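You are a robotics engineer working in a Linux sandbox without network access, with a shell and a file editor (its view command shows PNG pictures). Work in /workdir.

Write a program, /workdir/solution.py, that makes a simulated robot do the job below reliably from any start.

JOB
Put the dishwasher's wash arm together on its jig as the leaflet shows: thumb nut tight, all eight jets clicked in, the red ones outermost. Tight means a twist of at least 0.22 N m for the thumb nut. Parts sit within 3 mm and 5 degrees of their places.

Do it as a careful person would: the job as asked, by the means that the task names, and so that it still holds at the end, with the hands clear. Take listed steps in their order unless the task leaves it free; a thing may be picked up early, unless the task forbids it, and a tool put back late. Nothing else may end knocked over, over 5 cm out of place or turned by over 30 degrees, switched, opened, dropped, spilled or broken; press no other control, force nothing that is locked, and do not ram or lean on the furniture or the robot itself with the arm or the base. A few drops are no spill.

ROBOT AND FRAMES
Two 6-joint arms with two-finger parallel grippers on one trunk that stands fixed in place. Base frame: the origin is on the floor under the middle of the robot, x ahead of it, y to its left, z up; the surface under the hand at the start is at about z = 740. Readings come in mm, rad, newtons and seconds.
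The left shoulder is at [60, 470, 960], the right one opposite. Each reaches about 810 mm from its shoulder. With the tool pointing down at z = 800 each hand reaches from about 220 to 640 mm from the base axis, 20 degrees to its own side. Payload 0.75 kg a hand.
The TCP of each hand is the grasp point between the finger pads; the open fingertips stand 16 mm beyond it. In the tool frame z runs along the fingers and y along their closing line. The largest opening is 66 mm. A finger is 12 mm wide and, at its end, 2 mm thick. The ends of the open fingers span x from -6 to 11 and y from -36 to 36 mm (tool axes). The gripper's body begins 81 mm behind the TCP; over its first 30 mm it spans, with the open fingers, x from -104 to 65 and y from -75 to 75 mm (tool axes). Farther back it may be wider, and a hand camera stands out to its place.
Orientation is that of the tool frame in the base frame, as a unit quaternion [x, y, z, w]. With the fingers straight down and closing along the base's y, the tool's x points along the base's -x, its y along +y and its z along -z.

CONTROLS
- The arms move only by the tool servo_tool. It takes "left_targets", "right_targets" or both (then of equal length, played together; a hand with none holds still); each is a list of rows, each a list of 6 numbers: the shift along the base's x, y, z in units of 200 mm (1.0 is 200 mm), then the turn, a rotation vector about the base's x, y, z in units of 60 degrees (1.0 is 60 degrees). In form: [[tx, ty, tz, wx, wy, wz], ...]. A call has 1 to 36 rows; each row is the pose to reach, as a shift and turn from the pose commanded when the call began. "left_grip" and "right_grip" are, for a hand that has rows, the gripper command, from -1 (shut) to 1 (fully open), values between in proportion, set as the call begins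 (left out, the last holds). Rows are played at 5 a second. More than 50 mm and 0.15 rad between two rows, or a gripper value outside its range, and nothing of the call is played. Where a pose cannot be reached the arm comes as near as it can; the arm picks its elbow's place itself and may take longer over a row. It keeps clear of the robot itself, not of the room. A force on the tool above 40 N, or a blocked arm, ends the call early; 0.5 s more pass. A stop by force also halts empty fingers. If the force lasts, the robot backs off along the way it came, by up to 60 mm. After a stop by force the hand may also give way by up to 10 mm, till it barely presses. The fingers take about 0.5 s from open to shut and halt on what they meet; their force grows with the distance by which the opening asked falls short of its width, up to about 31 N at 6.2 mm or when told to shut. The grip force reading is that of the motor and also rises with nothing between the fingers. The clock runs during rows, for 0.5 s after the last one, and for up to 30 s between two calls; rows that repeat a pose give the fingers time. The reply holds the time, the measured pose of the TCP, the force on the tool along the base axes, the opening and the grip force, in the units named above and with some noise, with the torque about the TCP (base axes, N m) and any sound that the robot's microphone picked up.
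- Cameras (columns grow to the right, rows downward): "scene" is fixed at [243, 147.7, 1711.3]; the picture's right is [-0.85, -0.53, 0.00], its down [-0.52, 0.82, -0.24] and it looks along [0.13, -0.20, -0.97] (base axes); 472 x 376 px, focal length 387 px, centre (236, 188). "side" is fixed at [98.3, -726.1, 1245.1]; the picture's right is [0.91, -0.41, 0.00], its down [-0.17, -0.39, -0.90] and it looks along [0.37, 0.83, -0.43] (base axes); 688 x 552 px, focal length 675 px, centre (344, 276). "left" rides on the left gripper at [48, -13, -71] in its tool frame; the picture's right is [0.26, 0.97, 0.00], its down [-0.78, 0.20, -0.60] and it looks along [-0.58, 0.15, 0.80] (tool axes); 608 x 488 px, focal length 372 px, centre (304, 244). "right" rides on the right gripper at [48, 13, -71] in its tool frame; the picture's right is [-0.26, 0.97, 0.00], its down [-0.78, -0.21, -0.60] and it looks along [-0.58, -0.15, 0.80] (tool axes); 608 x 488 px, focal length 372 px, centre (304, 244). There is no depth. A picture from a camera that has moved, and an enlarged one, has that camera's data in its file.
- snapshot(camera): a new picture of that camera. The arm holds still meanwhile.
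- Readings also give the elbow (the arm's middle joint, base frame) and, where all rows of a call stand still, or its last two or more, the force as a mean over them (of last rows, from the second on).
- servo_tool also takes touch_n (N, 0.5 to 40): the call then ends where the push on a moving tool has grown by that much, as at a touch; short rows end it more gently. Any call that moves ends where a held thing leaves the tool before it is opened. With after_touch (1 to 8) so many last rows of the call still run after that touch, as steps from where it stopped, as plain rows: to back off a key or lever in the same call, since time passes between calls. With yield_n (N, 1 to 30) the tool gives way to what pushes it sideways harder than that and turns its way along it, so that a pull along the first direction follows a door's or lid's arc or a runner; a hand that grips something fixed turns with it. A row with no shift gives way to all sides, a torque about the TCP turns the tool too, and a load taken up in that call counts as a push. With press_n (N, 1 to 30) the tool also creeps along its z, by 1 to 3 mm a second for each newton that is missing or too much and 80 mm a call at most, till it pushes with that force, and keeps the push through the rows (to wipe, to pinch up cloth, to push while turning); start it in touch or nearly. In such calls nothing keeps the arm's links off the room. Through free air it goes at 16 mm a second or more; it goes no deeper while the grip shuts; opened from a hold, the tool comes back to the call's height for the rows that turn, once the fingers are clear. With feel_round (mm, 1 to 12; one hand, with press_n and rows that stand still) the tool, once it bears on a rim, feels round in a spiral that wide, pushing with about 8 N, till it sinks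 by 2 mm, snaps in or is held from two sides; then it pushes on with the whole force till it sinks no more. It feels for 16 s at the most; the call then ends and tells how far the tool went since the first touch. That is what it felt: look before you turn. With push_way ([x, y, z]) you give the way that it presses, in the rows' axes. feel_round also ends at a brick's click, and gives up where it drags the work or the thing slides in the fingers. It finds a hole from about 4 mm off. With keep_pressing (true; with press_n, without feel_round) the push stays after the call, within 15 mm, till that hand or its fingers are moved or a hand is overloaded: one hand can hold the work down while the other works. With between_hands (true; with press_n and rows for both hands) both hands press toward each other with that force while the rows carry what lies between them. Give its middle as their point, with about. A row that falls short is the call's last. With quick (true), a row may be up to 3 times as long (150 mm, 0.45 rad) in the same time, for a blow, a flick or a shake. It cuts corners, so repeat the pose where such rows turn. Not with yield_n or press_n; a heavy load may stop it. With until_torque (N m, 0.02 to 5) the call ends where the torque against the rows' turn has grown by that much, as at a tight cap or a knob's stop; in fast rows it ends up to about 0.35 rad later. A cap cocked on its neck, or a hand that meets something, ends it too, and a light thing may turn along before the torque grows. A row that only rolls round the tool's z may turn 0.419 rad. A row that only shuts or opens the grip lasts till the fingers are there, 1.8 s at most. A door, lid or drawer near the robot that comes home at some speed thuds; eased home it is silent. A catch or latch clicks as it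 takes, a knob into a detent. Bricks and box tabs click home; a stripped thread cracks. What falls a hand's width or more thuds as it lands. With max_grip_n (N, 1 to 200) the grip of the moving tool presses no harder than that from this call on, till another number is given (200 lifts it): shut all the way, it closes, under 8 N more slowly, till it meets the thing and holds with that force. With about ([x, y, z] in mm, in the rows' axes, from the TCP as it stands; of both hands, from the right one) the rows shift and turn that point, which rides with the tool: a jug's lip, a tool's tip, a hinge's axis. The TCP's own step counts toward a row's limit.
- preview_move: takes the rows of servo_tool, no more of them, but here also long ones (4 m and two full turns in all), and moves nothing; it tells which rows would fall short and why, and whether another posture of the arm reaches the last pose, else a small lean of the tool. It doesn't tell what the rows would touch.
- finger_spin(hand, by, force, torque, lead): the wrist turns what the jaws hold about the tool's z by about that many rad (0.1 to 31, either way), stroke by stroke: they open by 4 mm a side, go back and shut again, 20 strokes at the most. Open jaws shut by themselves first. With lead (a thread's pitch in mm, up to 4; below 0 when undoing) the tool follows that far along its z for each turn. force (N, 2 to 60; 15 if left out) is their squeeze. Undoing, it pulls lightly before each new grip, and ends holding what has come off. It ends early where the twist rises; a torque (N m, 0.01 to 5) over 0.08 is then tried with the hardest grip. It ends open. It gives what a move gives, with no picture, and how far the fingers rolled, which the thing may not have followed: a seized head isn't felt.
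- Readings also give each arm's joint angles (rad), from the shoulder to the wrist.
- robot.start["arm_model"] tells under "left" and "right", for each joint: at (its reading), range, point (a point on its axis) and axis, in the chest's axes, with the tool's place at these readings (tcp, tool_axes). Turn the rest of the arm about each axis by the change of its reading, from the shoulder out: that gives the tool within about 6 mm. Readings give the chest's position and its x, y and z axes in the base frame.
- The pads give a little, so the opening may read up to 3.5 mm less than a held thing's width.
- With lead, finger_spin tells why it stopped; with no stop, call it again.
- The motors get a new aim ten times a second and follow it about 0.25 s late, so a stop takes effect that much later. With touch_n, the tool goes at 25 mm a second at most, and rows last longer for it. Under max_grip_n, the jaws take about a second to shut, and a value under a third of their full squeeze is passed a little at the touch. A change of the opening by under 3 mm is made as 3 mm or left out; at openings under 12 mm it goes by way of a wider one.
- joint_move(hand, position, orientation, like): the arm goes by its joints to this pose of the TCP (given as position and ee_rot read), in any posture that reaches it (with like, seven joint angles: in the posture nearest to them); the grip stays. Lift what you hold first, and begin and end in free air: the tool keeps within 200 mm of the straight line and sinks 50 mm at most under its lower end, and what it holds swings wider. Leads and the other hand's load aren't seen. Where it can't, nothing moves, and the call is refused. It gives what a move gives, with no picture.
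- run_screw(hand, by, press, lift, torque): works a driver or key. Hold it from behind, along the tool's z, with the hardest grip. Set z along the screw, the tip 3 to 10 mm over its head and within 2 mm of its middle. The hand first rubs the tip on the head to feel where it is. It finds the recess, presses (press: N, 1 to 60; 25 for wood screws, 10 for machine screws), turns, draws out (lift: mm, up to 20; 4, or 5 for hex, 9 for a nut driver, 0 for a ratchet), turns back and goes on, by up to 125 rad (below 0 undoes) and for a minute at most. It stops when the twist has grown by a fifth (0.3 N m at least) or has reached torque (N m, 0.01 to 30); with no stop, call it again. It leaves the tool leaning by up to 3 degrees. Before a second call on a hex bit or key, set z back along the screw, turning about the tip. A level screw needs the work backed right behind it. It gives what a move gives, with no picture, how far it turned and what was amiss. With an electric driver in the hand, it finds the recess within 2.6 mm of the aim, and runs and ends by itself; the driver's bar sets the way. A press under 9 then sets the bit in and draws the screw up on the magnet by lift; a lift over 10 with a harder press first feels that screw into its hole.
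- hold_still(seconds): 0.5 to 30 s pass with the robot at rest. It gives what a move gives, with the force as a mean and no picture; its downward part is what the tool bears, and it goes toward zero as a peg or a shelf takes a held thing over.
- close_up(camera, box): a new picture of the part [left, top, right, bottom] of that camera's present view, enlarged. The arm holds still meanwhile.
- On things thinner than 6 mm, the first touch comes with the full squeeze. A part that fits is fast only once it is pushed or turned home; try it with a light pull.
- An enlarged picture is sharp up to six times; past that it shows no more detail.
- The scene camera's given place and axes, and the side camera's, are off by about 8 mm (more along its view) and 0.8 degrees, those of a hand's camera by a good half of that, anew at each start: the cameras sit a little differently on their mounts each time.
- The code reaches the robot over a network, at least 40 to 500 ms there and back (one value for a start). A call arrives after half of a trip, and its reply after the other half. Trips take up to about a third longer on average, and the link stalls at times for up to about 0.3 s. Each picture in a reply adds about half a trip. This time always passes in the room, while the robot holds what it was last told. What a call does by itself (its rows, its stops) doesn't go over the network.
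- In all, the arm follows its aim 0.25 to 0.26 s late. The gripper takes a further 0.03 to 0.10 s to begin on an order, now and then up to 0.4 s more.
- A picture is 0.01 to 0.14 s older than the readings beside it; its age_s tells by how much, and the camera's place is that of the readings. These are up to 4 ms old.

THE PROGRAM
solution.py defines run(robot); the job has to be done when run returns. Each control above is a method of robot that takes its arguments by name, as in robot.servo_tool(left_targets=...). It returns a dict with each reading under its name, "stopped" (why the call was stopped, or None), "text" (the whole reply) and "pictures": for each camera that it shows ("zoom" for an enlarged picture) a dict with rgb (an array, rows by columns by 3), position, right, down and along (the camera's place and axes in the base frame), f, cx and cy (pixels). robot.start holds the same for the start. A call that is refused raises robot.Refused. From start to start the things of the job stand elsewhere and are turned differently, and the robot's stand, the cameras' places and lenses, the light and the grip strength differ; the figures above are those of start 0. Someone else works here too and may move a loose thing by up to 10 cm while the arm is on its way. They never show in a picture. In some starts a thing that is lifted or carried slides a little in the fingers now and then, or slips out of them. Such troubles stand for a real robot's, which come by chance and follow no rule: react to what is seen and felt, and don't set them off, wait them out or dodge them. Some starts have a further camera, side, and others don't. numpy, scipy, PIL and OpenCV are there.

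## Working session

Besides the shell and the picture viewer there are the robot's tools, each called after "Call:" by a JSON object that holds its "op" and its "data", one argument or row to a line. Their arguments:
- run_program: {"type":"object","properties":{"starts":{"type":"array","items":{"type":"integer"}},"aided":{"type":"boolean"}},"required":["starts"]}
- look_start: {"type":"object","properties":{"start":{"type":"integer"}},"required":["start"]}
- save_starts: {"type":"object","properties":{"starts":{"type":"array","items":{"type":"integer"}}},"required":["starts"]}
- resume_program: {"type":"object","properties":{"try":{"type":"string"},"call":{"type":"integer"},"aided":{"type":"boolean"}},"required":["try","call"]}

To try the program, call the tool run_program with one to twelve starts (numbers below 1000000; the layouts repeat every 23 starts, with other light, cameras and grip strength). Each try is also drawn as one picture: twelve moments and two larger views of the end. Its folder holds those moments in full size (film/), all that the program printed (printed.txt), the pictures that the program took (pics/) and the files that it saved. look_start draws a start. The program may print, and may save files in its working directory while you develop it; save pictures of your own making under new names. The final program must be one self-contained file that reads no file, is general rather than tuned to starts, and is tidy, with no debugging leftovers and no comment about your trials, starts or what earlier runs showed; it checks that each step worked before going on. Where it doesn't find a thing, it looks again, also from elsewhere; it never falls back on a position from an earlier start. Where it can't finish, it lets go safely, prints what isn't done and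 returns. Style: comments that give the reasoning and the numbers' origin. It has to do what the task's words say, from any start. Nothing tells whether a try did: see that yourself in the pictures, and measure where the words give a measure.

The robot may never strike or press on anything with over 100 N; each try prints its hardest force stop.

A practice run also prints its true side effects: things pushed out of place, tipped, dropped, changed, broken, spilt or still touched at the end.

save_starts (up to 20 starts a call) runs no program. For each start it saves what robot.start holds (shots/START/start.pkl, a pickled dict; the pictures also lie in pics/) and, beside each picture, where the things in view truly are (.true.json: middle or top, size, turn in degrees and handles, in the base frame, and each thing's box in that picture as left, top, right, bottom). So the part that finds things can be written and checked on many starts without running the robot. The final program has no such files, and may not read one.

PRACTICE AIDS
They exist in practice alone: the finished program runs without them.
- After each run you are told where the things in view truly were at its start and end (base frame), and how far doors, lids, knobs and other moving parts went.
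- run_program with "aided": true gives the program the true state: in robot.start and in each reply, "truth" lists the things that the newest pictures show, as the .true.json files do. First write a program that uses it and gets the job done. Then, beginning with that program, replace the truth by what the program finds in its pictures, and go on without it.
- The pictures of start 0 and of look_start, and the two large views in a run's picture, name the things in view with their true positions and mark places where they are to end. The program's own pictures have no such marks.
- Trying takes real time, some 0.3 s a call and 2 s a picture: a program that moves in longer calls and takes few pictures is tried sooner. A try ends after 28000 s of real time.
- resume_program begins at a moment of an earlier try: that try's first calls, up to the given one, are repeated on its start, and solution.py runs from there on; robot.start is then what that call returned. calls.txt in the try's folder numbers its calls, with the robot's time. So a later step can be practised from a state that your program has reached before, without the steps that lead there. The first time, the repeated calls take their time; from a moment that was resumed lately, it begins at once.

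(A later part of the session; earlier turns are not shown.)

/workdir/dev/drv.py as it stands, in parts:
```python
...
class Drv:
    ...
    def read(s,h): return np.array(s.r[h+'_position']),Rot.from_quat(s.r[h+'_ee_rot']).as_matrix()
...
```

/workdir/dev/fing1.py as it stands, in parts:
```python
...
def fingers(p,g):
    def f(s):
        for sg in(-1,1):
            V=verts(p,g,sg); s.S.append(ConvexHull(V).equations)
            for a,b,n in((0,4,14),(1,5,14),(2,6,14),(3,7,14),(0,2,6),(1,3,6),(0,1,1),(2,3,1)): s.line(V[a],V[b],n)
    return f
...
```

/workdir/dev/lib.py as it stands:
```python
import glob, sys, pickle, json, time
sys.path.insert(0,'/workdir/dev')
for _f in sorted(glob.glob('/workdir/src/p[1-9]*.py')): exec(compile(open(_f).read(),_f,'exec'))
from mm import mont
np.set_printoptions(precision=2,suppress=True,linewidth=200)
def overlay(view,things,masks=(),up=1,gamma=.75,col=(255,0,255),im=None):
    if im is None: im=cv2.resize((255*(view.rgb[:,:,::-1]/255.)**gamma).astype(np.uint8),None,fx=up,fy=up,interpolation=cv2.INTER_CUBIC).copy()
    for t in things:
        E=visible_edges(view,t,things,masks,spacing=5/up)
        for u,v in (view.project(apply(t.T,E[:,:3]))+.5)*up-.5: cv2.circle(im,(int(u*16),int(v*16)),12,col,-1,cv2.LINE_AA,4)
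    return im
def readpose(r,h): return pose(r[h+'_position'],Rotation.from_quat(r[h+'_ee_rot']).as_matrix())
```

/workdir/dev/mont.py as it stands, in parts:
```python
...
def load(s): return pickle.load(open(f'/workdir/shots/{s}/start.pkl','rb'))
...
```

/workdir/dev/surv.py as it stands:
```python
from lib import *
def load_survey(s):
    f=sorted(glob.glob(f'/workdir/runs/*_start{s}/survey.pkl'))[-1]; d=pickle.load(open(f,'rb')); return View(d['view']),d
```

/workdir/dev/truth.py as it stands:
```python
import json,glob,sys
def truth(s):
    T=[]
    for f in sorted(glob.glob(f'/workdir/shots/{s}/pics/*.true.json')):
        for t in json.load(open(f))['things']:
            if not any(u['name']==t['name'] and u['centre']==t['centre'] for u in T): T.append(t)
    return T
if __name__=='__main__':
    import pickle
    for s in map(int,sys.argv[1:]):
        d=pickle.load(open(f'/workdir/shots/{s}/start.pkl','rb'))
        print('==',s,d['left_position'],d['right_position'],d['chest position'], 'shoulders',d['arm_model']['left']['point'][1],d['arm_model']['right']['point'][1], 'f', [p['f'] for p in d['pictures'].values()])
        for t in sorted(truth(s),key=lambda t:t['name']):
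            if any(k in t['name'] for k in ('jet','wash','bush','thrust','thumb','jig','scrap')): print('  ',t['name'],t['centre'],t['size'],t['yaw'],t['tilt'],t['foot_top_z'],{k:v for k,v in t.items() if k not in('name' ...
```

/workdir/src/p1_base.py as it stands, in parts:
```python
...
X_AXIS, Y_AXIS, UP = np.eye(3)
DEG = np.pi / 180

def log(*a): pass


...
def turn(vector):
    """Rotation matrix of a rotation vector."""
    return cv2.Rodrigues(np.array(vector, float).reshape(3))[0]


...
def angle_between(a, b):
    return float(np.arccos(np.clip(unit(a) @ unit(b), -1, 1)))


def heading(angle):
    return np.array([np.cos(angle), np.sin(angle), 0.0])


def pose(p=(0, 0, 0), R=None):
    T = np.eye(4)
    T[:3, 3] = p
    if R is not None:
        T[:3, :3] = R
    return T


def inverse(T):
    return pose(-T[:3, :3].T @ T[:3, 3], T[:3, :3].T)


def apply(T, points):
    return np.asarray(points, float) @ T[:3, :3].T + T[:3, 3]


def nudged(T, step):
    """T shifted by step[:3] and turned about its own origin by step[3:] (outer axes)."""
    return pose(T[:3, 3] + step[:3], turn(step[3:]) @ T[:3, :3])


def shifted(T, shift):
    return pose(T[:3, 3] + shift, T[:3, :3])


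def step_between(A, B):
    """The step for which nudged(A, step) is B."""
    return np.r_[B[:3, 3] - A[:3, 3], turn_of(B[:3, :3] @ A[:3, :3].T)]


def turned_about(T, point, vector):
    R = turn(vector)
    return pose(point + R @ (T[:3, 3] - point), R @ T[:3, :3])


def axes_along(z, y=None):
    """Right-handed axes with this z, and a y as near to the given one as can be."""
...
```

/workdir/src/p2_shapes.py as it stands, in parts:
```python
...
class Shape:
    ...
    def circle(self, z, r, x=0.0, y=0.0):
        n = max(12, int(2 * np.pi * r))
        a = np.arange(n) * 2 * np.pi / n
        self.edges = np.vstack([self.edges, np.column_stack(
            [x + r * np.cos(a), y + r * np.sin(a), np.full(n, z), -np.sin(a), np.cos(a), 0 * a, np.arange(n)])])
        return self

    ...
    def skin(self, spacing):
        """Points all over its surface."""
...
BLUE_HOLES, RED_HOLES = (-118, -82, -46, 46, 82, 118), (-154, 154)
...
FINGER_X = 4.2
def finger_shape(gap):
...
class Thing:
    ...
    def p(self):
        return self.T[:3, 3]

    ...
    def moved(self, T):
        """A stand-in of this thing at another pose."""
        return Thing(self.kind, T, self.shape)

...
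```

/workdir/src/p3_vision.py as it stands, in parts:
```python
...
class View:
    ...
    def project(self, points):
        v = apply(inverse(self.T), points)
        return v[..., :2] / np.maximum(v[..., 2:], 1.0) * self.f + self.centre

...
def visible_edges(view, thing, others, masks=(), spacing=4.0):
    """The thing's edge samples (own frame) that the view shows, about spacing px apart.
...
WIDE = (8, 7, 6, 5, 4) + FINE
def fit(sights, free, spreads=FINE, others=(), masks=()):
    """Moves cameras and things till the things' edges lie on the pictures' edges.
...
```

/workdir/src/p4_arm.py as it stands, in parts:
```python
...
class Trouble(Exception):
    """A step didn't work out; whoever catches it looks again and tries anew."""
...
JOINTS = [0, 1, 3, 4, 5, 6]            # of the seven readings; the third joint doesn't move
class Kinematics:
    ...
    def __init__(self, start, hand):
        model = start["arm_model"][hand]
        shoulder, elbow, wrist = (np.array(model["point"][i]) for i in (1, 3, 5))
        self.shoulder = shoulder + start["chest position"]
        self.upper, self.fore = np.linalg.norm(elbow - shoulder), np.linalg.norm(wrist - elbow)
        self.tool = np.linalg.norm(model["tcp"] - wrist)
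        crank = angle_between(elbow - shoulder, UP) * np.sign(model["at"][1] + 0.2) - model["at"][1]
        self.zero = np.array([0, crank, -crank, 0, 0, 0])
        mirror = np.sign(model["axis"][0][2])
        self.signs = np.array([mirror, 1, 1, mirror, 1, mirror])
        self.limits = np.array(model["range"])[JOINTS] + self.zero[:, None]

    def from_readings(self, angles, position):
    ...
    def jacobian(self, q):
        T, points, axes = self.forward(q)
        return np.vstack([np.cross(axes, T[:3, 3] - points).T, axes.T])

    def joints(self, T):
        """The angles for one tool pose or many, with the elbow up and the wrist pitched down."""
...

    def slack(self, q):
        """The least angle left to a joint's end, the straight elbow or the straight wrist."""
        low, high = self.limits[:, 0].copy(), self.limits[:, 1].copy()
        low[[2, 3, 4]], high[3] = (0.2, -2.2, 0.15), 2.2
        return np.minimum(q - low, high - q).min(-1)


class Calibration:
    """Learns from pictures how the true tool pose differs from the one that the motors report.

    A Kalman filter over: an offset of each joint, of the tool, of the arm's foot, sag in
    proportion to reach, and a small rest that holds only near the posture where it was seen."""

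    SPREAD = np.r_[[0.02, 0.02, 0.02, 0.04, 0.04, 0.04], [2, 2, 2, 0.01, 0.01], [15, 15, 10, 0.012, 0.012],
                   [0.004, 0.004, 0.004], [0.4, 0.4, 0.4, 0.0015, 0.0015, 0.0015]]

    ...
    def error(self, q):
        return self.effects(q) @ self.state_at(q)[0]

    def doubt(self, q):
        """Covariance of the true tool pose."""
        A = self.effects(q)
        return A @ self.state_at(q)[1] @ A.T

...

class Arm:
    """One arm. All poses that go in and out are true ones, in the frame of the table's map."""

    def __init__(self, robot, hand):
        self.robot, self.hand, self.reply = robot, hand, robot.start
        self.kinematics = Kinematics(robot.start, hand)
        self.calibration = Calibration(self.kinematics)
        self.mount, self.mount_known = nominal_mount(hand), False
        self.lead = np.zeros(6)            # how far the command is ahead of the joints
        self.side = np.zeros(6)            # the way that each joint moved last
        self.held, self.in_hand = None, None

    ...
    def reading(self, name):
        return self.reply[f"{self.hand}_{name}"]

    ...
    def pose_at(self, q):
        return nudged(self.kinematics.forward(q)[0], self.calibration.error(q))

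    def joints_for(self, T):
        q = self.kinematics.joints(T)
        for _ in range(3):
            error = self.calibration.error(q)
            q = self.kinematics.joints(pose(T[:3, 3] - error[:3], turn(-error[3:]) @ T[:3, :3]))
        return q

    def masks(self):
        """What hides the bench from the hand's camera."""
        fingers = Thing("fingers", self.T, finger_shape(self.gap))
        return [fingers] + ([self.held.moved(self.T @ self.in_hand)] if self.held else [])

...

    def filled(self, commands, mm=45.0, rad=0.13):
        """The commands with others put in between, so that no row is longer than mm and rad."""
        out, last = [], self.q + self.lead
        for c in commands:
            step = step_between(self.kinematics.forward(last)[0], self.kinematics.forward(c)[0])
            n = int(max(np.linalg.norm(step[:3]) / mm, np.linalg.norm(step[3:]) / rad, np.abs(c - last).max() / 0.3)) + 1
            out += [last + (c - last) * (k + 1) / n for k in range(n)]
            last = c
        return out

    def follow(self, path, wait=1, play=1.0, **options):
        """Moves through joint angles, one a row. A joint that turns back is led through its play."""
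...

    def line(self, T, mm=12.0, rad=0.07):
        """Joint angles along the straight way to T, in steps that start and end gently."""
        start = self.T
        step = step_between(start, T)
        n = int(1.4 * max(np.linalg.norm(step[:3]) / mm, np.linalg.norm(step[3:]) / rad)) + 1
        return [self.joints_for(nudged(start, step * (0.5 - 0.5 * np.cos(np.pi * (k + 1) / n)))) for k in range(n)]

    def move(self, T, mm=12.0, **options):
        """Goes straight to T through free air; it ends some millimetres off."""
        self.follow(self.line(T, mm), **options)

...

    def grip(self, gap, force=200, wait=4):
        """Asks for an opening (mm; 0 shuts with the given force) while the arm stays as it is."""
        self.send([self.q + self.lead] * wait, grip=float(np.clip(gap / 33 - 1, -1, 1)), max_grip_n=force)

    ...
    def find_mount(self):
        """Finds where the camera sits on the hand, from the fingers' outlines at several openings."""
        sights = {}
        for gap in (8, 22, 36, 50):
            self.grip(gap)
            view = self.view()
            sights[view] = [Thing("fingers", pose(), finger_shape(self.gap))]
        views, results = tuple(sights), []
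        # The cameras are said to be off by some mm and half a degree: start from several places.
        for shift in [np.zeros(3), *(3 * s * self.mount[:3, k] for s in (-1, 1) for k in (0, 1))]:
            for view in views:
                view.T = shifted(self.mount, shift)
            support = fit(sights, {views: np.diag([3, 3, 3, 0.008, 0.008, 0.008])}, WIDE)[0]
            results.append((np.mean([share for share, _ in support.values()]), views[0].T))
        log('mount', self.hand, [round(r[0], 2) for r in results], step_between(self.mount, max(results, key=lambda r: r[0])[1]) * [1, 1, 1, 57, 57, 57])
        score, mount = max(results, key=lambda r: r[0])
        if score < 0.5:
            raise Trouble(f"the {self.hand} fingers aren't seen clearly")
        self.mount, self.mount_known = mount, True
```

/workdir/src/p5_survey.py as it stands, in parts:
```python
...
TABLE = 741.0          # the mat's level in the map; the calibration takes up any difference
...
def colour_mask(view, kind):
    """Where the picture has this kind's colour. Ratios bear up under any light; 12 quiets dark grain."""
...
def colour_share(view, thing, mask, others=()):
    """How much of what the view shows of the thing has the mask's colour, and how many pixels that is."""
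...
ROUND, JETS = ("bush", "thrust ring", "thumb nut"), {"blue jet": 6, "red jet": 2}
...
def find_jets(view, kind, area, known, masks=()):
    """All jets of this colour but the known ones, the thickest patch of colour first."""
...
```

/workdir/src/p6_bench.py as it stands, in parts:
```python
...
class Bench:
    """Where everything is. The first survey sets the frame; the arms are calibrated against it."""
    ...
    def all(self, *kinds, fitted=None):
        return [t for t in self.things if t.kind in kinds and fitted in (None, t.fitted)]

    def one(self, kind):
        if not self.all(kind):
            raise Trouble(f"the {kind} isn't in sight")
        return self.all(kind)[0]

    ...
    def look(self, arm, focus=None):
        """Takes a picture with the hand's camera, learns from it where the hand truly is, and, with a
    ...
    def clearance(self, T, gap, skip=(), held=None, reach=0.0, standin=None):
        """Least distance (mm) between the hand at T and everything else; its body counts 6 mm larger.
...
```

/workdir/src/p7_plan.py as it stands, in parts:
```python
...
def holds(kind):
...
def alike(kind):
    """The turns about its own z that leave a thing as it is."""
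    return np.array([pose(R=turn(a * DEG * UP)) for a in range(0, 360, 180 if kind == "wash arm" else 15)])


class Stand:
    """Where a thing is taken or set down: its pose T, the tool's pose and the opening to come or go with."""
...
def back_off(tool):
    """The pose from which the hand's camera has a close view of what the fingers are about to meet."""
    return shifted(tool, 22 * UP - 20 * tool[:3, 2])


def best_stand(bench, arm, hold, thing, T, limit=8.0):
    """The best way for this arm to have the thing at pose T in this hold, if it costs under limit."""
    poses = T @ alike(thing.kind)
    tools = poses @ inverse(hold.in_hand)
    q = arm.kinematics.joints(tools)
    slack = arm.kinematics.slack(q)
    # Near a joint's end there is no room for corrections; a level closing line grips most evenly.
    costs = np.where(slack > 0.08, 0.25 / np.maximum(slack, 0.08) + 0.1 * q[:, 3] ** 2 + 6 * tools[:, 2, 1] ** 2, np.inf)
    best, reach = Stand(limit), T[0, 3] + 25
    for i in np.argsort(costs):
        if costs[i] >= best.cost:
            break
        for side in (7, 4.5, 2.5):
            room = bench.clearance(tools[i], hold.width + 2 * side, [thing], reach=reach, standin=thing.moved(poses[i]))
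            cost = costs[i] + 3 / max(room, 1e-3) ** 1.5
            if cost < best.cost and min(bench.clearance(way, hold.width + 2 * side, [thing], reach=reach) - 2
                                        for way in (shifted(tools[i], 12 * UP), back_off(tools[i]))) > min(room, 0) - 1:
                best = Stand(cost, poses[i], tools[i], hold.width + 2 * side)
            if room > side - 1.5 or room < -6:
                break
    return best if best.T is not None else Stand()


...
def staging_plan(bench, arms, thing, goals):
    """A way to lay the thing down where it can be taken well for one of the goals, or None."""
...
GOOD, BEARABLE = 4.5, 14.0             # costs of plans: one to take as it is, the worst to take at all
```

```bash
cd /workdir; cat > dev/t5.py <<'EOF'
from surv import *
class R: pass
s=8
K,area=pickle.load(open(f'/workdir/dev/map{s}.pkl','rb')); B=Bench(None); B.area=area; B.things=[Thing(k,T) for k,T in K]
r=R(); r.start=pickle.load(open(f'/workdir/shots/{s}/start.pkl','rb')); arms=[Arm(r,h) for h in('left','right')]
for t in B.things: t.T=shifted(t.T,[-7,-10,0])
t=B.one('wash arm'); print(t.p,B.one('jig').p)
for a in arms:
  for h in holds('wash arm'):
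    for S in t.T@alike(t.kind):
        T=S@inverse(h.in_hand); q=a.kinematics.joints(T); sl=a.kinematics.slack(q)
        if sl>0.0:
            cl=[B.clearance(T,40,skip=[u for u in B.things if u is not k],reach=t.p[0]+25) for k in (None,t,B.one('jig'))]
            if min(cl)>-4: print(a.hand,'lean %.0f az %.0f camdown %d slack %.2f'%(angle_between(T[:3,2],-UP)/DEG,np.arctan2(T[1,2],T[0,2])/DEG,T[2,0]<0,sl),np.array(cl),q)
v,d=load_survey(6); K,area=pickle.load(open(f'/workdir/dev/map6.pkl','rb')); print([(k,T[:3,3]) for k,T in K if k in('drainer','jig')])
EOF
cd dev; python3 t5.py; python3 truth.py 6 | grep drainer
```

```text
[630.21 -34.04 741.  ] [519.64  -8.73 741.  ]
right lean 35 az 48 camdown 0 slack 0.00 [61.89  2.63  9.91] [0.61 1.42 0.39 0.19 0.75 2.81]
right lean 40 az 48 camdown 0 slack 0.08 [61.53  2.51  5.08] [0.61 1.34 0.58 0.28 0.56 2.72]
right lean 40 az 18 camdown 1 slack 0.00 [61.53  2.51  7.57] [ 0.73  1.41  0.41 -0.41  0.7   0.64]
right lean 40 az 48 camdown 1 slack 0.05 [61.53  2.51 -0.17] [ 0.61  1.37  0.5   0.26  0.6  -0.4 ]
right lean 45 az 48 camdown 0 slack 0.12 [44.91  2.4   0.97] [0.6  1.3  0.71 0.44 0.4  2.56]
right lean 45 az 63 camdown 0 slack 0.03 [44.91  2.4  13.04] [0.54 1.38 0.54 0.69 0.64 2.14]
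right lean 45 az 18 camdown 1 slack 0.06 [61.21  2.4  -0.4 ] [ 0.74  1.35  0.58 -0.59  0.55  0.82]
right lean 45 az 48 camdown 1 slack 0.10 [61.21  2.4  -1.61] [ 0.6   1.32  0.65  0.41  0.43 -0.54]
right lean 45 az 63 camdown 1 slack 0.02 [55.29  2.4   9.41] [ 0.54  1.4   0.48  0.65  0.67 -0.96]
right lean 50 az 48 camdown 0 slack 0.12 [ 4.84  2.31 -1.94] [0.6  1.28 0.8  0.76 0.27 2.25]
right lean 50 az 63 camdown 0 slack 0.06 [4.84 2.31 4.84] [0.53 1.36 0.64 0.92 0.55 1.91]
right lean 50 az 48 camdown 1 slack 0.13 [60.94  2.31 -3.36] [ 0.6   1.29  0.76  0.68  0.3  -0.81]
right lean 50 az 63 camdown 1 slack 0.05 [57.39  2.31  9.47] [ 0.53  1.37  0.6   0.87  0.57 -1.18]
right lean 55 az 63 camdown 1 slack 0.07 [44.22  2.24  8.74] [ 0.52  1.35  0.69  1.14  0.52 -1.45]
[('jig', array([515.6 , 108.78, 741.  ])), ('drainer', array([389.5 , 195.64, 741.  ]))]
   jet drainer [394.0, 177.0, 749.0] [180.0, 84.0, 16.0] -90.0 0 [741.0, 757.0] {}
```

```bash
cd /workdir; python3 - <<'EOF'
s=open('/workdir/src/p4_arm.py').read()
a=s.index('    def slack(self'); b=s.index('class Calibration')
s=s[:a]+'''    def slack(self, q):
        """The least angle left to a joint's end."""
        return np.minimum(q - self.low, self.high - q).min(-1)


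'''+s[b:]
s=s.replace('''        self.limits = np.array(model["range"])[JOINTS] + self.zero[:, None]
''','''        self.low, self.high = np.array(model["range"])[JOINTS].T + self.zero
        # A straight elbow or wrist counts as an end, too: there the joints race for a small move.
        self.low[[2, 3, 4]], self.high[3] = (0.2, -2.2, 0.15), 2.2
''')
a=s.index('    def line(self'); b=s.index('    def move(self')
s=s[:a]+'''    def nearest_joints(self, T):
        return np.clip(self.joints_for(T), self.kinematics.low + 0.01, self.kinematics.high - 0.01)

    def line(self, start, T, mm=12.0, rad=0.07):
        """Joint angles along the straight way from start to T."""
        step = step_between(start, T)
        shares = eased(max(np.linalg.norm(step[:3]) / mm, np.linalg.norm(step[3:]) / rad))
        return [self.nearest_joints(nudged(start, step * share)) for share in shares]

    def sweep(self, start, q):
        """Joint angles along the straight way in joint space, at up to 40 mm or 0.13 rad a row."""
        rates = [self.kinematics.jacobian(start + share * (q - start)) @ (q - start) for share in (0.2, 0.5, 0.8)]
        rows = max(max(np.linalg.norm(r[:3]) / 55, np.linalg.norm(r[3:]) / 0.17) for r in rates)
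        return [start + share * (q - start) for share in eased(rows)]

'''+s[b:]
s=s.replace("self.follow(self.line(T, mm), **options)","self.follow(self.line(self.T, T, mm), **options)")
s=s.replace('''    def grip(self''','''    def steer(self, T, drop):
        """One step toward T, down by drop at most. Each new aim is about 0.4 mm off at random, so
        the step takes out only 0.6 of the error; that holds the tool within about 0.6 mm of its line."""
        change = 0.6 * step_between(self.T, T)
        change[2] = max(1.25 * change[2], -drop)
        self.step(change)

    def reach(self, T, within=0.8, drop=4.0):
        """Comes down to T from some millimetres over it, with the sideways error taken out on the way."""
        for _ in range(12):
            miss = step_between(self.T, T)
            aside = np.hypot(*miss[:2])
            if max(aside, abs(miss[2])) < within:
                break
            self.steer(T, drop if aside < 1 - miss[2] / 5 else 0.5)
        log('reach', _, step_between(self.T, T) * [1, 1, 1, 57, 57, 57])

    def grip(self''')
s=s.replace('''class Arm:
''','''def eased(rows):
    """Shares of a way, one a row, that start and end gently and go 1 / rows of it at the fastest."""
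    n = int(np.pi / 2 * rows) + 1
    return 0.5 - 0.5 * np.cos(np.pi * np.arange(1, n + 1) / n)


class Arm:
''')
s=s.replace("        self.held, self.in_hand = None, None","        self.held, self.in_hand, self.parked = None, None, False")
s=s.replace("rad=0.13):","rad=0.14):").replace("mm=45.0","mm=47.0")
open('/workdir/src/p4_arm.py','w').write(s)

s=open('/workdir/src/p7_plan.py').read()
a=s.index('    q = arm.kinematics.joints(tools)'); b=s.index('        for side in (7')
s=s[:a]+'''
    def strain(q):
        # Near a joint's end there is no room for corrections; a rolled forearm yields to the side.
        slack = arm.kinematics.slack(q)
        return np.where(slack > 0.03, 0.3 / (np.abs(slack) + 0.05) + 0.1 * q[..., 3] ** 2, np.inf)

    # All turns are rated at once with one calibration offset; those worth a closer look get their own.
    q = arm.kinematics.joints(tools)
    rough = tools.copy()
    rough[:, :3, 3] -= arm.calibration.error(q[arm.kinematics.slack(q).argmax()])[:3]
    uneven = 6 * tools[:, 2, 1] ** 2           # a level closing line grips most evenly
    costs = strain(arm.kinematics.joints(rough)) + uneven
    best, reach = Stand(limit), T[0, 3] + 25
    for i in np.argsort(costs):
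        if costs[i] >= best.cost:
            break
        costs[i] = strain(arm.joints_for(tools[i])) + uneven[i]
'''+s[b:]
open('/workdir/src/p7_plan.py','w').write(s)
EOF
cat > src/p8_moves.py <<'EOF'
# ---------------------------------------------------------------- taking, carrying and setting down

class Hands:
    """The two arms at the bench. One works at a time; the other rests folded in front of the trunk."""

    def __init__(self, robot):
        self.bench = Bench(robot)
        self.arms = [Arm(robot, hand) for hand in ("left", "right")]

    def way(self, arm, T=None, q=None):
        """Joint angles up from here, across with room to spare and down to pose T (or on to the angles q)."""
        held = apply(arm.in_hand, arm.held.shape.skin(8)) if arm.held else None
        here = arm.T
        for height in (60, 100, 130, 170, 220):
            up, over = (shifted(P, max(TABLE + height - P[2, 3], 0) * UP) for P in (here, here if T is None else T))
            path = arm.line(here, up, 25) if up[2, 3] > here[2, 3] else [arm.q]
            across = arm.sweep(path[-1], arm.nearest_joints(over) if q is None else q)
            spare = 12 + 2 * np.sqrt(np.trace(arm.calibration.doubt(across[-1])[:3, :3]))
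            if not self.bench.things or all(
                    self.bench.clearance(arm.pose_at(c), arm.gap, [arm.held], held, max(up[0, 3], over[0, 3]) + 40)
                    > min(spare, 0.2 * height) for c in across):
                break
        return path + across + (arm.line(over, T, 20) if T is not None and over[2, 3] > T[2, 3] else [])

    def park(self, arm):
        if not arm.parked:
            bearing = -1.5 if arm.hand == "left" else 1.5
            arm.follow(self.way(arm, q=np.array([bearing, -0.1, 1.6, 0, 1.64, 0])))
            arm.parked = True

    def travel(self, arm, T):
        for other in self.arms:
            if other is not arm:
                self.park(other)
        arm.parked = False
        if np.sqrt(np.trace(arm.calibration.doubt(arm.joints_for(T))[:3, :3])) > 3 and T[2, 3] < TABLE + 120:
            arm.follow(self.way(arm, shifted(T, (TABLE + 120 - T[2, 3]) * UP)))
            self.bench.look(arm)
        arm.follow(self.way(arm, T))

    def survey(self):
        for arm in self.arms:
            self.park(arm)
        self.bench.survey()

    def calibrate(self, arm):
        """Looks at the jig from three sides, from high enough for an arm that is still 30 mm off."""
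        jig = self.bench.one("jig")
        bearing = np.arctan2(*(jig.p - arm.kinematics.shoulder)[1::-1])
        for lean, aside, roll in ((20, 0, 0), (35, 30, 60), (35, -30, -60)):
            z = np.sin(lean * DEG) * heading(bearing + aside * DEG) - np.cos(lean * DEG) * UP
            R = axes_along(z, heading(bearing + (aside + 90) * DEG)) @ turn(roll * DEG * UP)
            self.travel(arm, pose(jig.p + 160 * UP - 40 * heading(bearing) - 0 * z, R))
            if not arm.mount_known:
                arm.find_mount()
            self.bench.look(arm)

    def locate(self, arm, thing):
        """Looks closely at a thing that is about to be taken."""
        view, support = self.bench.look(arm, thing)
        share, count = support[thing]
        if thing.kind in JETS:
            others = [t for t in self.bench.things if t is not thing]
            near = np.column_stack([thing.p[:2] - 30, thing.p[:2] + 30])
            cover = colour_share(view, thing, colour_mask(view, thing.kind), arm.masks())[0]
            log('locate', thing.kind, share, count, cover)
            if cover < 0.85 or share < 0.6:
                found = find_jets(view, thing.kind, near, others, arm.masks())
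                if not found:
                    raise Trouble(f"a {thing.kind} isn't where it was")
                thing.T = found[0].T
        elif share < 0.55 or count < 15:
            raise Trouble(f"the {thing.kind} isn't where it was")

    def see_held(self, arm, view=None):
        """Finds how the thing sits in the fingers, which may have let it slide or swing, or lost it."""
        thing, view = arm.held, view or arm.view()
        if arm.gap < arm.width - 5:
            arm.held = None
            raise Trouble(f"the {thing.kind} isn't in the fingers")
        view.T, fingers = arm.mount, [Thing("fingers", pose(), finger_shape(arm.gap + 1))]
        pivot, results = np.array([FINGER_X, 0, 14]), []
        for swing in (0, 12, -12, 25, -25):
            guess = thing.moved(turned_about(arm.in_hand, pivot, swing * DEG * Y_AXIS))
            turns = np.diag([0.03, 0.1, 0.03])
            basis = np.block([[np.diag([2, 0.4, 2]), np.cross(turns, guess.p - pivot).T], [np.zeros((3, 3)), turns]])
            results.append((fit({view: [guess]}, {guess: basis}, WIDE, masks=fingers)[0][guess][0], guess.T))
            if results[-1][0] > 0.75:
                break
        share, T = max(results, key=lambda r: r[0])
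        log('held', thing.kind, [round(r[0], 2) for r in results], step_between(arm.in_hand, T) * [1, 1, 1, 57, 57, 57], view=view, things=[thing.moved(T)], masks=fingers)
        if share < 0.45:
            raise Trouble(f"the {thing.kind} isn't seen in the fingers")
        arm.in_hand = T

    def pick(self, plan):
        arm, thing, hold, stand = plan.arm, plan.thing, plan.hold, plan.pick
        arm.grip(stand.gap, wait=1)
        self.travel(arm, back_off(stand.tool))
        for _ in range(3):
            before = thing.T
            self.locate(arm, thing)
            stand = best_stand(self.bench, arm, hold, thing, thing.T, BEARABLE, near=stand.tool)
            if stand.T is None:
                raise Trouble(f"the {thing.kind} can't be taken as it lies now")
            if np.linalg.norm(thing.p - before[:3, 3]) < 4:
                break
            arm.move(back_off(stand.tool))
        if abs(arm.gap - stand.gap) > 2:
            arm.grip(stand.gap)
        arm.move(shifted(stand.tool, 14 * UP))
        arm.reach(stand.tool)
        arm.grip(0)
        log('gripped', arm.gap, arm.reading('grasp_force'))
        arm.held, arm.width = thing, hold.width
        # Closing centres the thing between the fingers.
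        arm.in_hand = inverse(arm.T) @ stand.T
        arm.in_hand[1, 3] = hold.in_hand[1, 3]
        arm.move(shifted(stand.tool, 30 * UP), 8)
        self.see_held(arm)

    def let_go(self, arm, gap):
        """Opens, notes where the thing is and lifts the fingers off it."""
        arm.held.T, arm.held, here = arm.T @ arm.in_hand, None, arm.T
        arm.grip(gap)
        arm.move(shifted(here, 30 * UP), 8)

    def set_down(self, plan):
        arm, stand = plan.arm, plan.place
        tool = stand.T @ inverse(arm.in_hand)
        self.travel(arm, shifted(tool, 16 * UP))
        self.see_held(arm, self.bench.look(arm)[0])
        arm.reach(stand.T @ inverse(arm.in_hand), 1.0)
        thing = arm.held
        self.let_go(arm, stand.gap)
        thing.T = pose(np.r_[thing.p[:2], stand.T[2, 3]], stand.T[:3, :3])


EOF
python3 - <<'EOF'
s=open('/workdir/src/p7_plan.py').read()
s=s.replace('''def best_stand(bench, arm, hold, thing, T, limit=8.0):
    """The best way for this arm to have the thing at pose T in this hold, if it costs under limit."""''','''def best_stand(bench, arm, hold, thing, T, limit, near=None):
    """The best way for this arm to have the thing at pose T in this hold, if it costs under limit.

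    near is a tool pose from which it shouldn't turn far."""''')
s=s.replace('''    costs = strain(arm.kin''','''    if near is not None:
        uneven = uneven + 3 * (3 - np.einsum("nij,ij->n", tools[:, :3, :3], near[:3, :3]))
    costs = strain(arm.kin''')
open('/workdir/src/p7_plan.py','w').write(s)
s=open('/workdir/src/p1_base.py').read()
s=s.replace('def log(*a): pass','def log(*a, **k): pass')
open('/workdir/src/p1_base.py','w').write(s)
s=open('/workdir/src/p6_bench.py').read()
s=s.replace("* [1, 1, 1, 57, 57, 57])\n","* [1, 1, 1, 57, 57, 57], view=view, things=[t.moved(seen[t]) for t in things] if seen else [], masks=masks)\n")
open('/workdir/src/p6_bench.py','w').write(s)
EOF
cat > dev/devhook.py <<'EOF'
import pickle, time, os, traceback
np.set_printoptions(precision=2,suppress=True,linewidth=200)
def dump(name,obj): pickle.dump(obj,open(name+'.pkl','wb'))
def vdict(v): return dict(rgb=v.rgb,f=v.f,cx=v.centre[0]+.5,cy=v.centre[1]+.5,position=v.given[:3,3],right=v.given[:3,0],down=v.given[:3,1],along=v.given[:3,2],T=v.T)
_n=[0]; _t0=time.time()
def log(*a,view=None,things=(),masks=()):
    tag=''
    if view is not None:
        _n[0]+=1; tag='#%03d'%_n[0]; os.makedirs('o',exist_ok=True)
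        im=(255*(view.rgb[:,:,::-1]/255.)**.7).astype(np.uint8).copy()
        for ts,ms,col in((things,masks,(255,0,255)),(masks[:1],(),(0,255,255))):
            for t in ts:
                E=visible_edges(view,t,things,ms,spacing=6)
                for u,v in view.project(apply(t.T,E[:,:3])): cv2.circle(im,(int(u*16),int(v*16)),10,col,-1,cv2.LINE_AA,4)
        cv2.putText(im,tag+' '+str(a[0]),(4,16),0,.6,(0,255,0),1); cv2.imwrite('o/%03d.jpg'%_n[0],im,[1,92])
    with open('log.txt','a') as f: print('%4.0f'%(time.time()-_t0),tag,*[('%.2f'%x if isinstance(x,float) else [round(float(y),2) for y in x] if isinstance(x,list) and x and isinstance(x[0],float) else x) for x in a],file=f)
def desc(p):
    if not p: return 'NONE'
    f=lambda s:'%.1f l%d g%d'%(s.cost,angle_between(s.tool[:3,2],-UP)/DEG,s.gap-p.hold.width)
    return '%s %s %s[%.1f: %s > %s]'%(p.thing.kind,p.thing.p.round(),p.arm.hand[0],p.cost,f(p.pick),f(p.place))
EOF
cat > dev/e7.py <<'EOF'
def run(robot):
    H=Hands(robot); B=H.bench; H.survey(); log('survey',len(B.things))
    for a in H.arms: H.calibrate(a)
    jig=B.one('jig')
    gs=[jig.T@pose([x,0,62.5]) for x in BLUE_HOLES]
    for t in B.all('blue jet')[:4]:
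        try:
            p=staging_plan(B,H.arms,t,gs); log(desc(p))
            H.pick(p); H.set_down(p)
        except Trouble as e: log('TROUBLE',e); break
    for a in H.arms: H.park(a)
EOF
python3 dev/build.py dev/e7.py; cd dev; python3 t4.py 8; python3 t3.py 6 | cut -c1-200
```

```text
1425 lines
== 8 [527.   1.]
   bush r[2.5: 0.7 l25 g14 > 1.3 l25 g14]    wash  NONE NONE   thrus r[2.5: 0.8 l25 g14 > 1.2 l25 g14]    thumb r[2.2: 0.6 l25 g14 > 1.1 l25 g14]  t 13.2
   Sr[1.5: 0.9 l5 g14 > 0.6 l0 g14]   Sr[1.7: 0.9 l14 g14 > 0.6 l15 g14]   Sl[3.4: 0.7 l15 g14 > 1.7 l30 g14]   Sr[1.9: 1.1 l10 g14 > 0.6 l15 g14]   Sr[1.3: 0.7 l1 g14 > 0.6 l0 g14]   SNONE   Sl[3.5: 0.8 l15 g14 > 1.7 l30 g14]   Dr[3.3: 2.1 l46 g5 > 1.2 l45 g14] t 16.3
6 t 4.9 0.0 off [-2.9  16.22  0.09 -1.  ] res 29.7 jets 8 bad [('tray', np.float64(17.0)), ('drainer', np.float64(4.0)), ('wash arm', np.float64(4.0)), ('blue jet', np.float64(6.0)), ('blue jet', np.f
```

Call:
{"op": "run_program", "data": {
  "starts": [0]
}}

```text
start 0: the program ran to its end; ended at 273 s after 166 calls; force stops 0; side effects: none; picture: runs/011_start0/film.png
truly, at the start (base frame, mm): bearing bush middle [457.0, -252.0, 758.0], turned -45.0 degrees; wash arm middle [554.0, -67.0, 755.0], turned -92.0 degrees; thrust ring middle [356.0, -177.0, 747.0], turned 94.0 degrees; thumb nut middle [362.0, -240.0, 750.0], turned -140.0 degrees; blue jet middle [426.0, 111.0, 750.0], turned 167.0 degrees; blue jet middle [387.0, -91.0, 750.0], turned 94.0 degrees; blue jet middle [460.0, -135.0, 756.0], turned -19.0 degrees; red jet middle [467.0, 152.0, 750.0], turned 12.0 degrees; blue jet middle [251.0, 144.0, 748.0], turned -174.0 degrees; blue jet middle [360.0, 181.0, 750.0], turned 163.0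 degrees; blue jet middle [328.0, -112.0, 750.0], turned -147.0 degrees; red jet middle [335.0, -64.0, 750.0], turned 75.0 degrees; jet drainer middle [345.0, 60.0, 749.0], turned -90.0 degrees; scrap tray middle [385.0, 300.0, 756.0], turned -90.0 degrees; knurled nut middle [475.0, 445.0, 890.0], turned -90.0 degrees; spray guard middle [475.0, 445.0, 872.0], turned -90.0 degrees
truly, at the end (base frame, mm): bearing bush middle [457.0, -252.0, 758.0], turned -45.0 degrees; wash arm middle [554.0, -67.0, 755.0], turned -92.0 degrees; thrust ring middle [356.0, -177.0, 747.0], turned 94.0 degrees; thumb nut middle [362.0, -240.0, 750.0], turned -140.0 degrees; blue jet middle [421.0, 95.0, 750.0], turned -171.0 degrees; blue jet middle [302.0, -284.0, 750.0], turned -162.0 degrees; blue jet middle [460.0, -135.0, 756.0], turned -19.0 degrees; red jet middle [467.0, 152.0, 750.0], turned 12.0 degrees; blue jet middle [251.0, 144.0, 748.0], turned -174.0 degrees; blue jet middle [488.0, 97.0, 750.0], turned 13.0 degrees; blue jet middle [309.0, -118.0, 750.0], turned 57.0 degrees; red jet middle [335.0, -64.0, 750.0], turned 75.0 degrees
```

```bash
cd /workdir; ls; ls src dev runs; wc -l src/*.py
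```

```text
dev
pics
runs
shots
solution.py
src
start0
dev:
__pycache__
an1.py
build.py
cal1.pkl
cal1.py
cal2.py
devhook.py
drv.py
e1.py
e2.py
e3.py
e4.py
e5.py
e6.py
e7.py
fing.pkl
fing1.py
fing2.py
geo.pkl
geo1.py
geo2.py
geo3.py
kin.py
lib.py
m.png
m2.png
m_right.png
m_scene.png
m_side.png
map0.pkl
map1.pkl
map10.pkl
map11.pkl
map2.pkl
map3.pkl
map4.pkl
map5.pkl
map6.pkl
map7.pkl
map8.pkl
map9.pkl
mm.py
mont.py
surv.py
t1.py
t2.py
t3.py
t4.py
t5.py
truth.py
vis0.py

runs:
002_start0
003_start4
004_start4
005_start0
005_start1
006_start0
007_start0
008_start0
009_start1
010_start10
010_start11
010_start2
010_start3
010_start4
010_start5
010_start6
010_start7
010_start8
010_start9
011_start0

src:
p1_base.py
p2_shapes.py
p3_vision.py
p4_arm.py
p5_survey.py
p6_bench.py
p7_plan.py
p8_moves.py
   80 src/p1_base.py
  202 src/p2_shapes.py
  189 src/p3_vision.py
  297 src/p4_arm.py
  212 src/p5_survey.py
  128 src/p6_bench.py
  144 src/p7_plan.py
  138 src/p8_moves.py
 1390 total
```

```bash
cd /workdir; cat runs/011_start0/log.txt | cut -c1-220 | head -150; ls runs/011_start0
```

```text
  18  survey 16
  30  mount left [0.26, 0.69, 0.16, 0.22, 0.26] [-2.76 -3.78 -0.15 -0.01  0.52  0.08]
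  31 #001 look left unsure 0.207 score 0.84 [ -2.54 -19.61   0.97  -2.     2.36   2.05]
  34 #002 look left unsure 0.025 score 0.86 [-1.53 -0.4   0.51  0.08 -0.06 -0.23]
  37 #003 look left unsure 0.016 score 0.86 [-0.82 -0.7   0.27 -0.09 -0.1  -0.14]
  50  mount right [0.52, 0.81, 0.96, 0.26, 0.3] [ 0.67 -2.02  4.61  0.05  0.97 -0.29]
  51 #004 look right unsure 0.200 score 0.81 [ -3.29 -23.     0.51   1.94   0.19  -1.19]
  54 #005 look right unsure 0.023 score 0.89 [ 1.54 -0.07  0.15  0.03 -0.35 -0.17]
  57 #006 look right unsure 0.014 score 0.91 [-0.24  0.03 -0.31 -0.18 -0.02 -0.02]
  59  blue jet [427.  89. 749.] l[1.7: 0.9 l1 g14 > 0.9 l0 g14]
  67 #007 look left unsure 0.032 score 0.89 [ 1.19 -2.41  3.32  1.16  0.05  0.22]
  69 #008 look left unsure 0.008 score 0.77 [-0.22  0.84 -0.15 -0.07  0.02 -0.03]
  69  locate blue jet 0.82 104 0.88
  77  reach 11 [ 0.32 -0.71  1.05 -0.09 -0.22 -0.16]
  78  gripped 15.50 31.10
  81 #009 held blue jet [0.68, 0.67, 0.67, 0.47, 0.42] [-0.3   0.86  0.04  0.22 -0.95 -0.75]
  88 #010 look left unsure 0.011 score 0.64 [-1.85  0.22  0.06  0.14 -0.03 -0.17]
  88 #011 held blue jet [0.76] [ 0.22  0.13 -0.23  0.02  1.22 -0.38]
  94  reach 8 [-0.76  0.48  0.37  0.12  0.14  0.17]
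  98  blue jet [362. 159. 750.] l[1.9: 0.8 l10 g9 > 0.9 l15 g14]
 102 #012 look left unsure 0.010 score 0.88 [ 0.08 -0.08 -0.51  0.1  -0.05  0.02]
 102  locate blue jet 0.84 112 0.91
 106  reach 7 [ 0.08  0.7  -0.72  0.27 -0.12  0.08]
 107  gripped 15.50 31.10
 109 #013 held blue jet [0.78] [-0.36  0.89  1.48  0.17  0.74 -0.15]
 116 #014 look left unsure 0.010 score 0.81 [-0.66 -0.84  0.15  0.12 -0.14 -0.1 ]
 116 #015 held blue jet [0.79] [ 0.05  0.09 -0.18  0.04 -0.14 -0.23]
 120  reach 6 [-0.57  0.22 -0.21  0.28 -0.11  0.08]
 124  blue jet [ 325. -132.  749.] r[1.3: 0.7 l3 g14 > 0.6 l0 g14]
 133 #016 look right unsure 0.020 score 0.87 [ 0.66 -0.11  0.73 -0.05  0.25  0.03]
 133  locate blue jet 0.90 116 0.95
 137  reach 6 [-0.08 -0.27 -0.3  -0.13  0.22 -0.31]
 138  gripped 15.50 31.00
 141 #017 held blue jet [0.87] [ 0.13  0.05 -0.47  0.02  0.06  0.18]
 147 #018 look right unsure 0.024 score 0.79 [-2.28 -1.35  0.48 -0.25  0.3   0.04]
 147 #019 held blue jet [0.88] [-0.08 -0.03  0.24 -0.01  0.24  0.04]
 152  reach 7 [-0.43 -0.06 -0.58 -0.16  0.11  0.31]
 156  blue jet [ 384. -115.  749.] r[1.5: 0.7 l14 g14 > 0.6 l15 g14]
 164 #020 look right unsure 0.014 score 0.81 [-0.11  0.21 -0.04 -0.27  0.28  0.17]
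 164  locate blue jet 0.84 113 0.96
 168  reach 6 [-0.1  -0.4  -0.28 -0.12 -0.04  0.09]
 170  gripped 15.50 31.60
 172 #021 held blue jet [0.75] [-0.09 -0.   -0.27 -0.02  0.17  0.08]
 183 #022 look right unsure 0.013 score 0.91 [ 0.09 -0.99  0.21 -0.02 -0.03 -0.04]
 183 #023 held blue jet [0.8] [ 0.01 -0.03 -0.08 -0.05 -0.08  0.11]
 190  reach 8 [-0.07  0.66  0.06 -0.09 -0.14 -0.15]
calls.txt
film
film.png
log.txt
o
pics
printed.txt
solution.py
```

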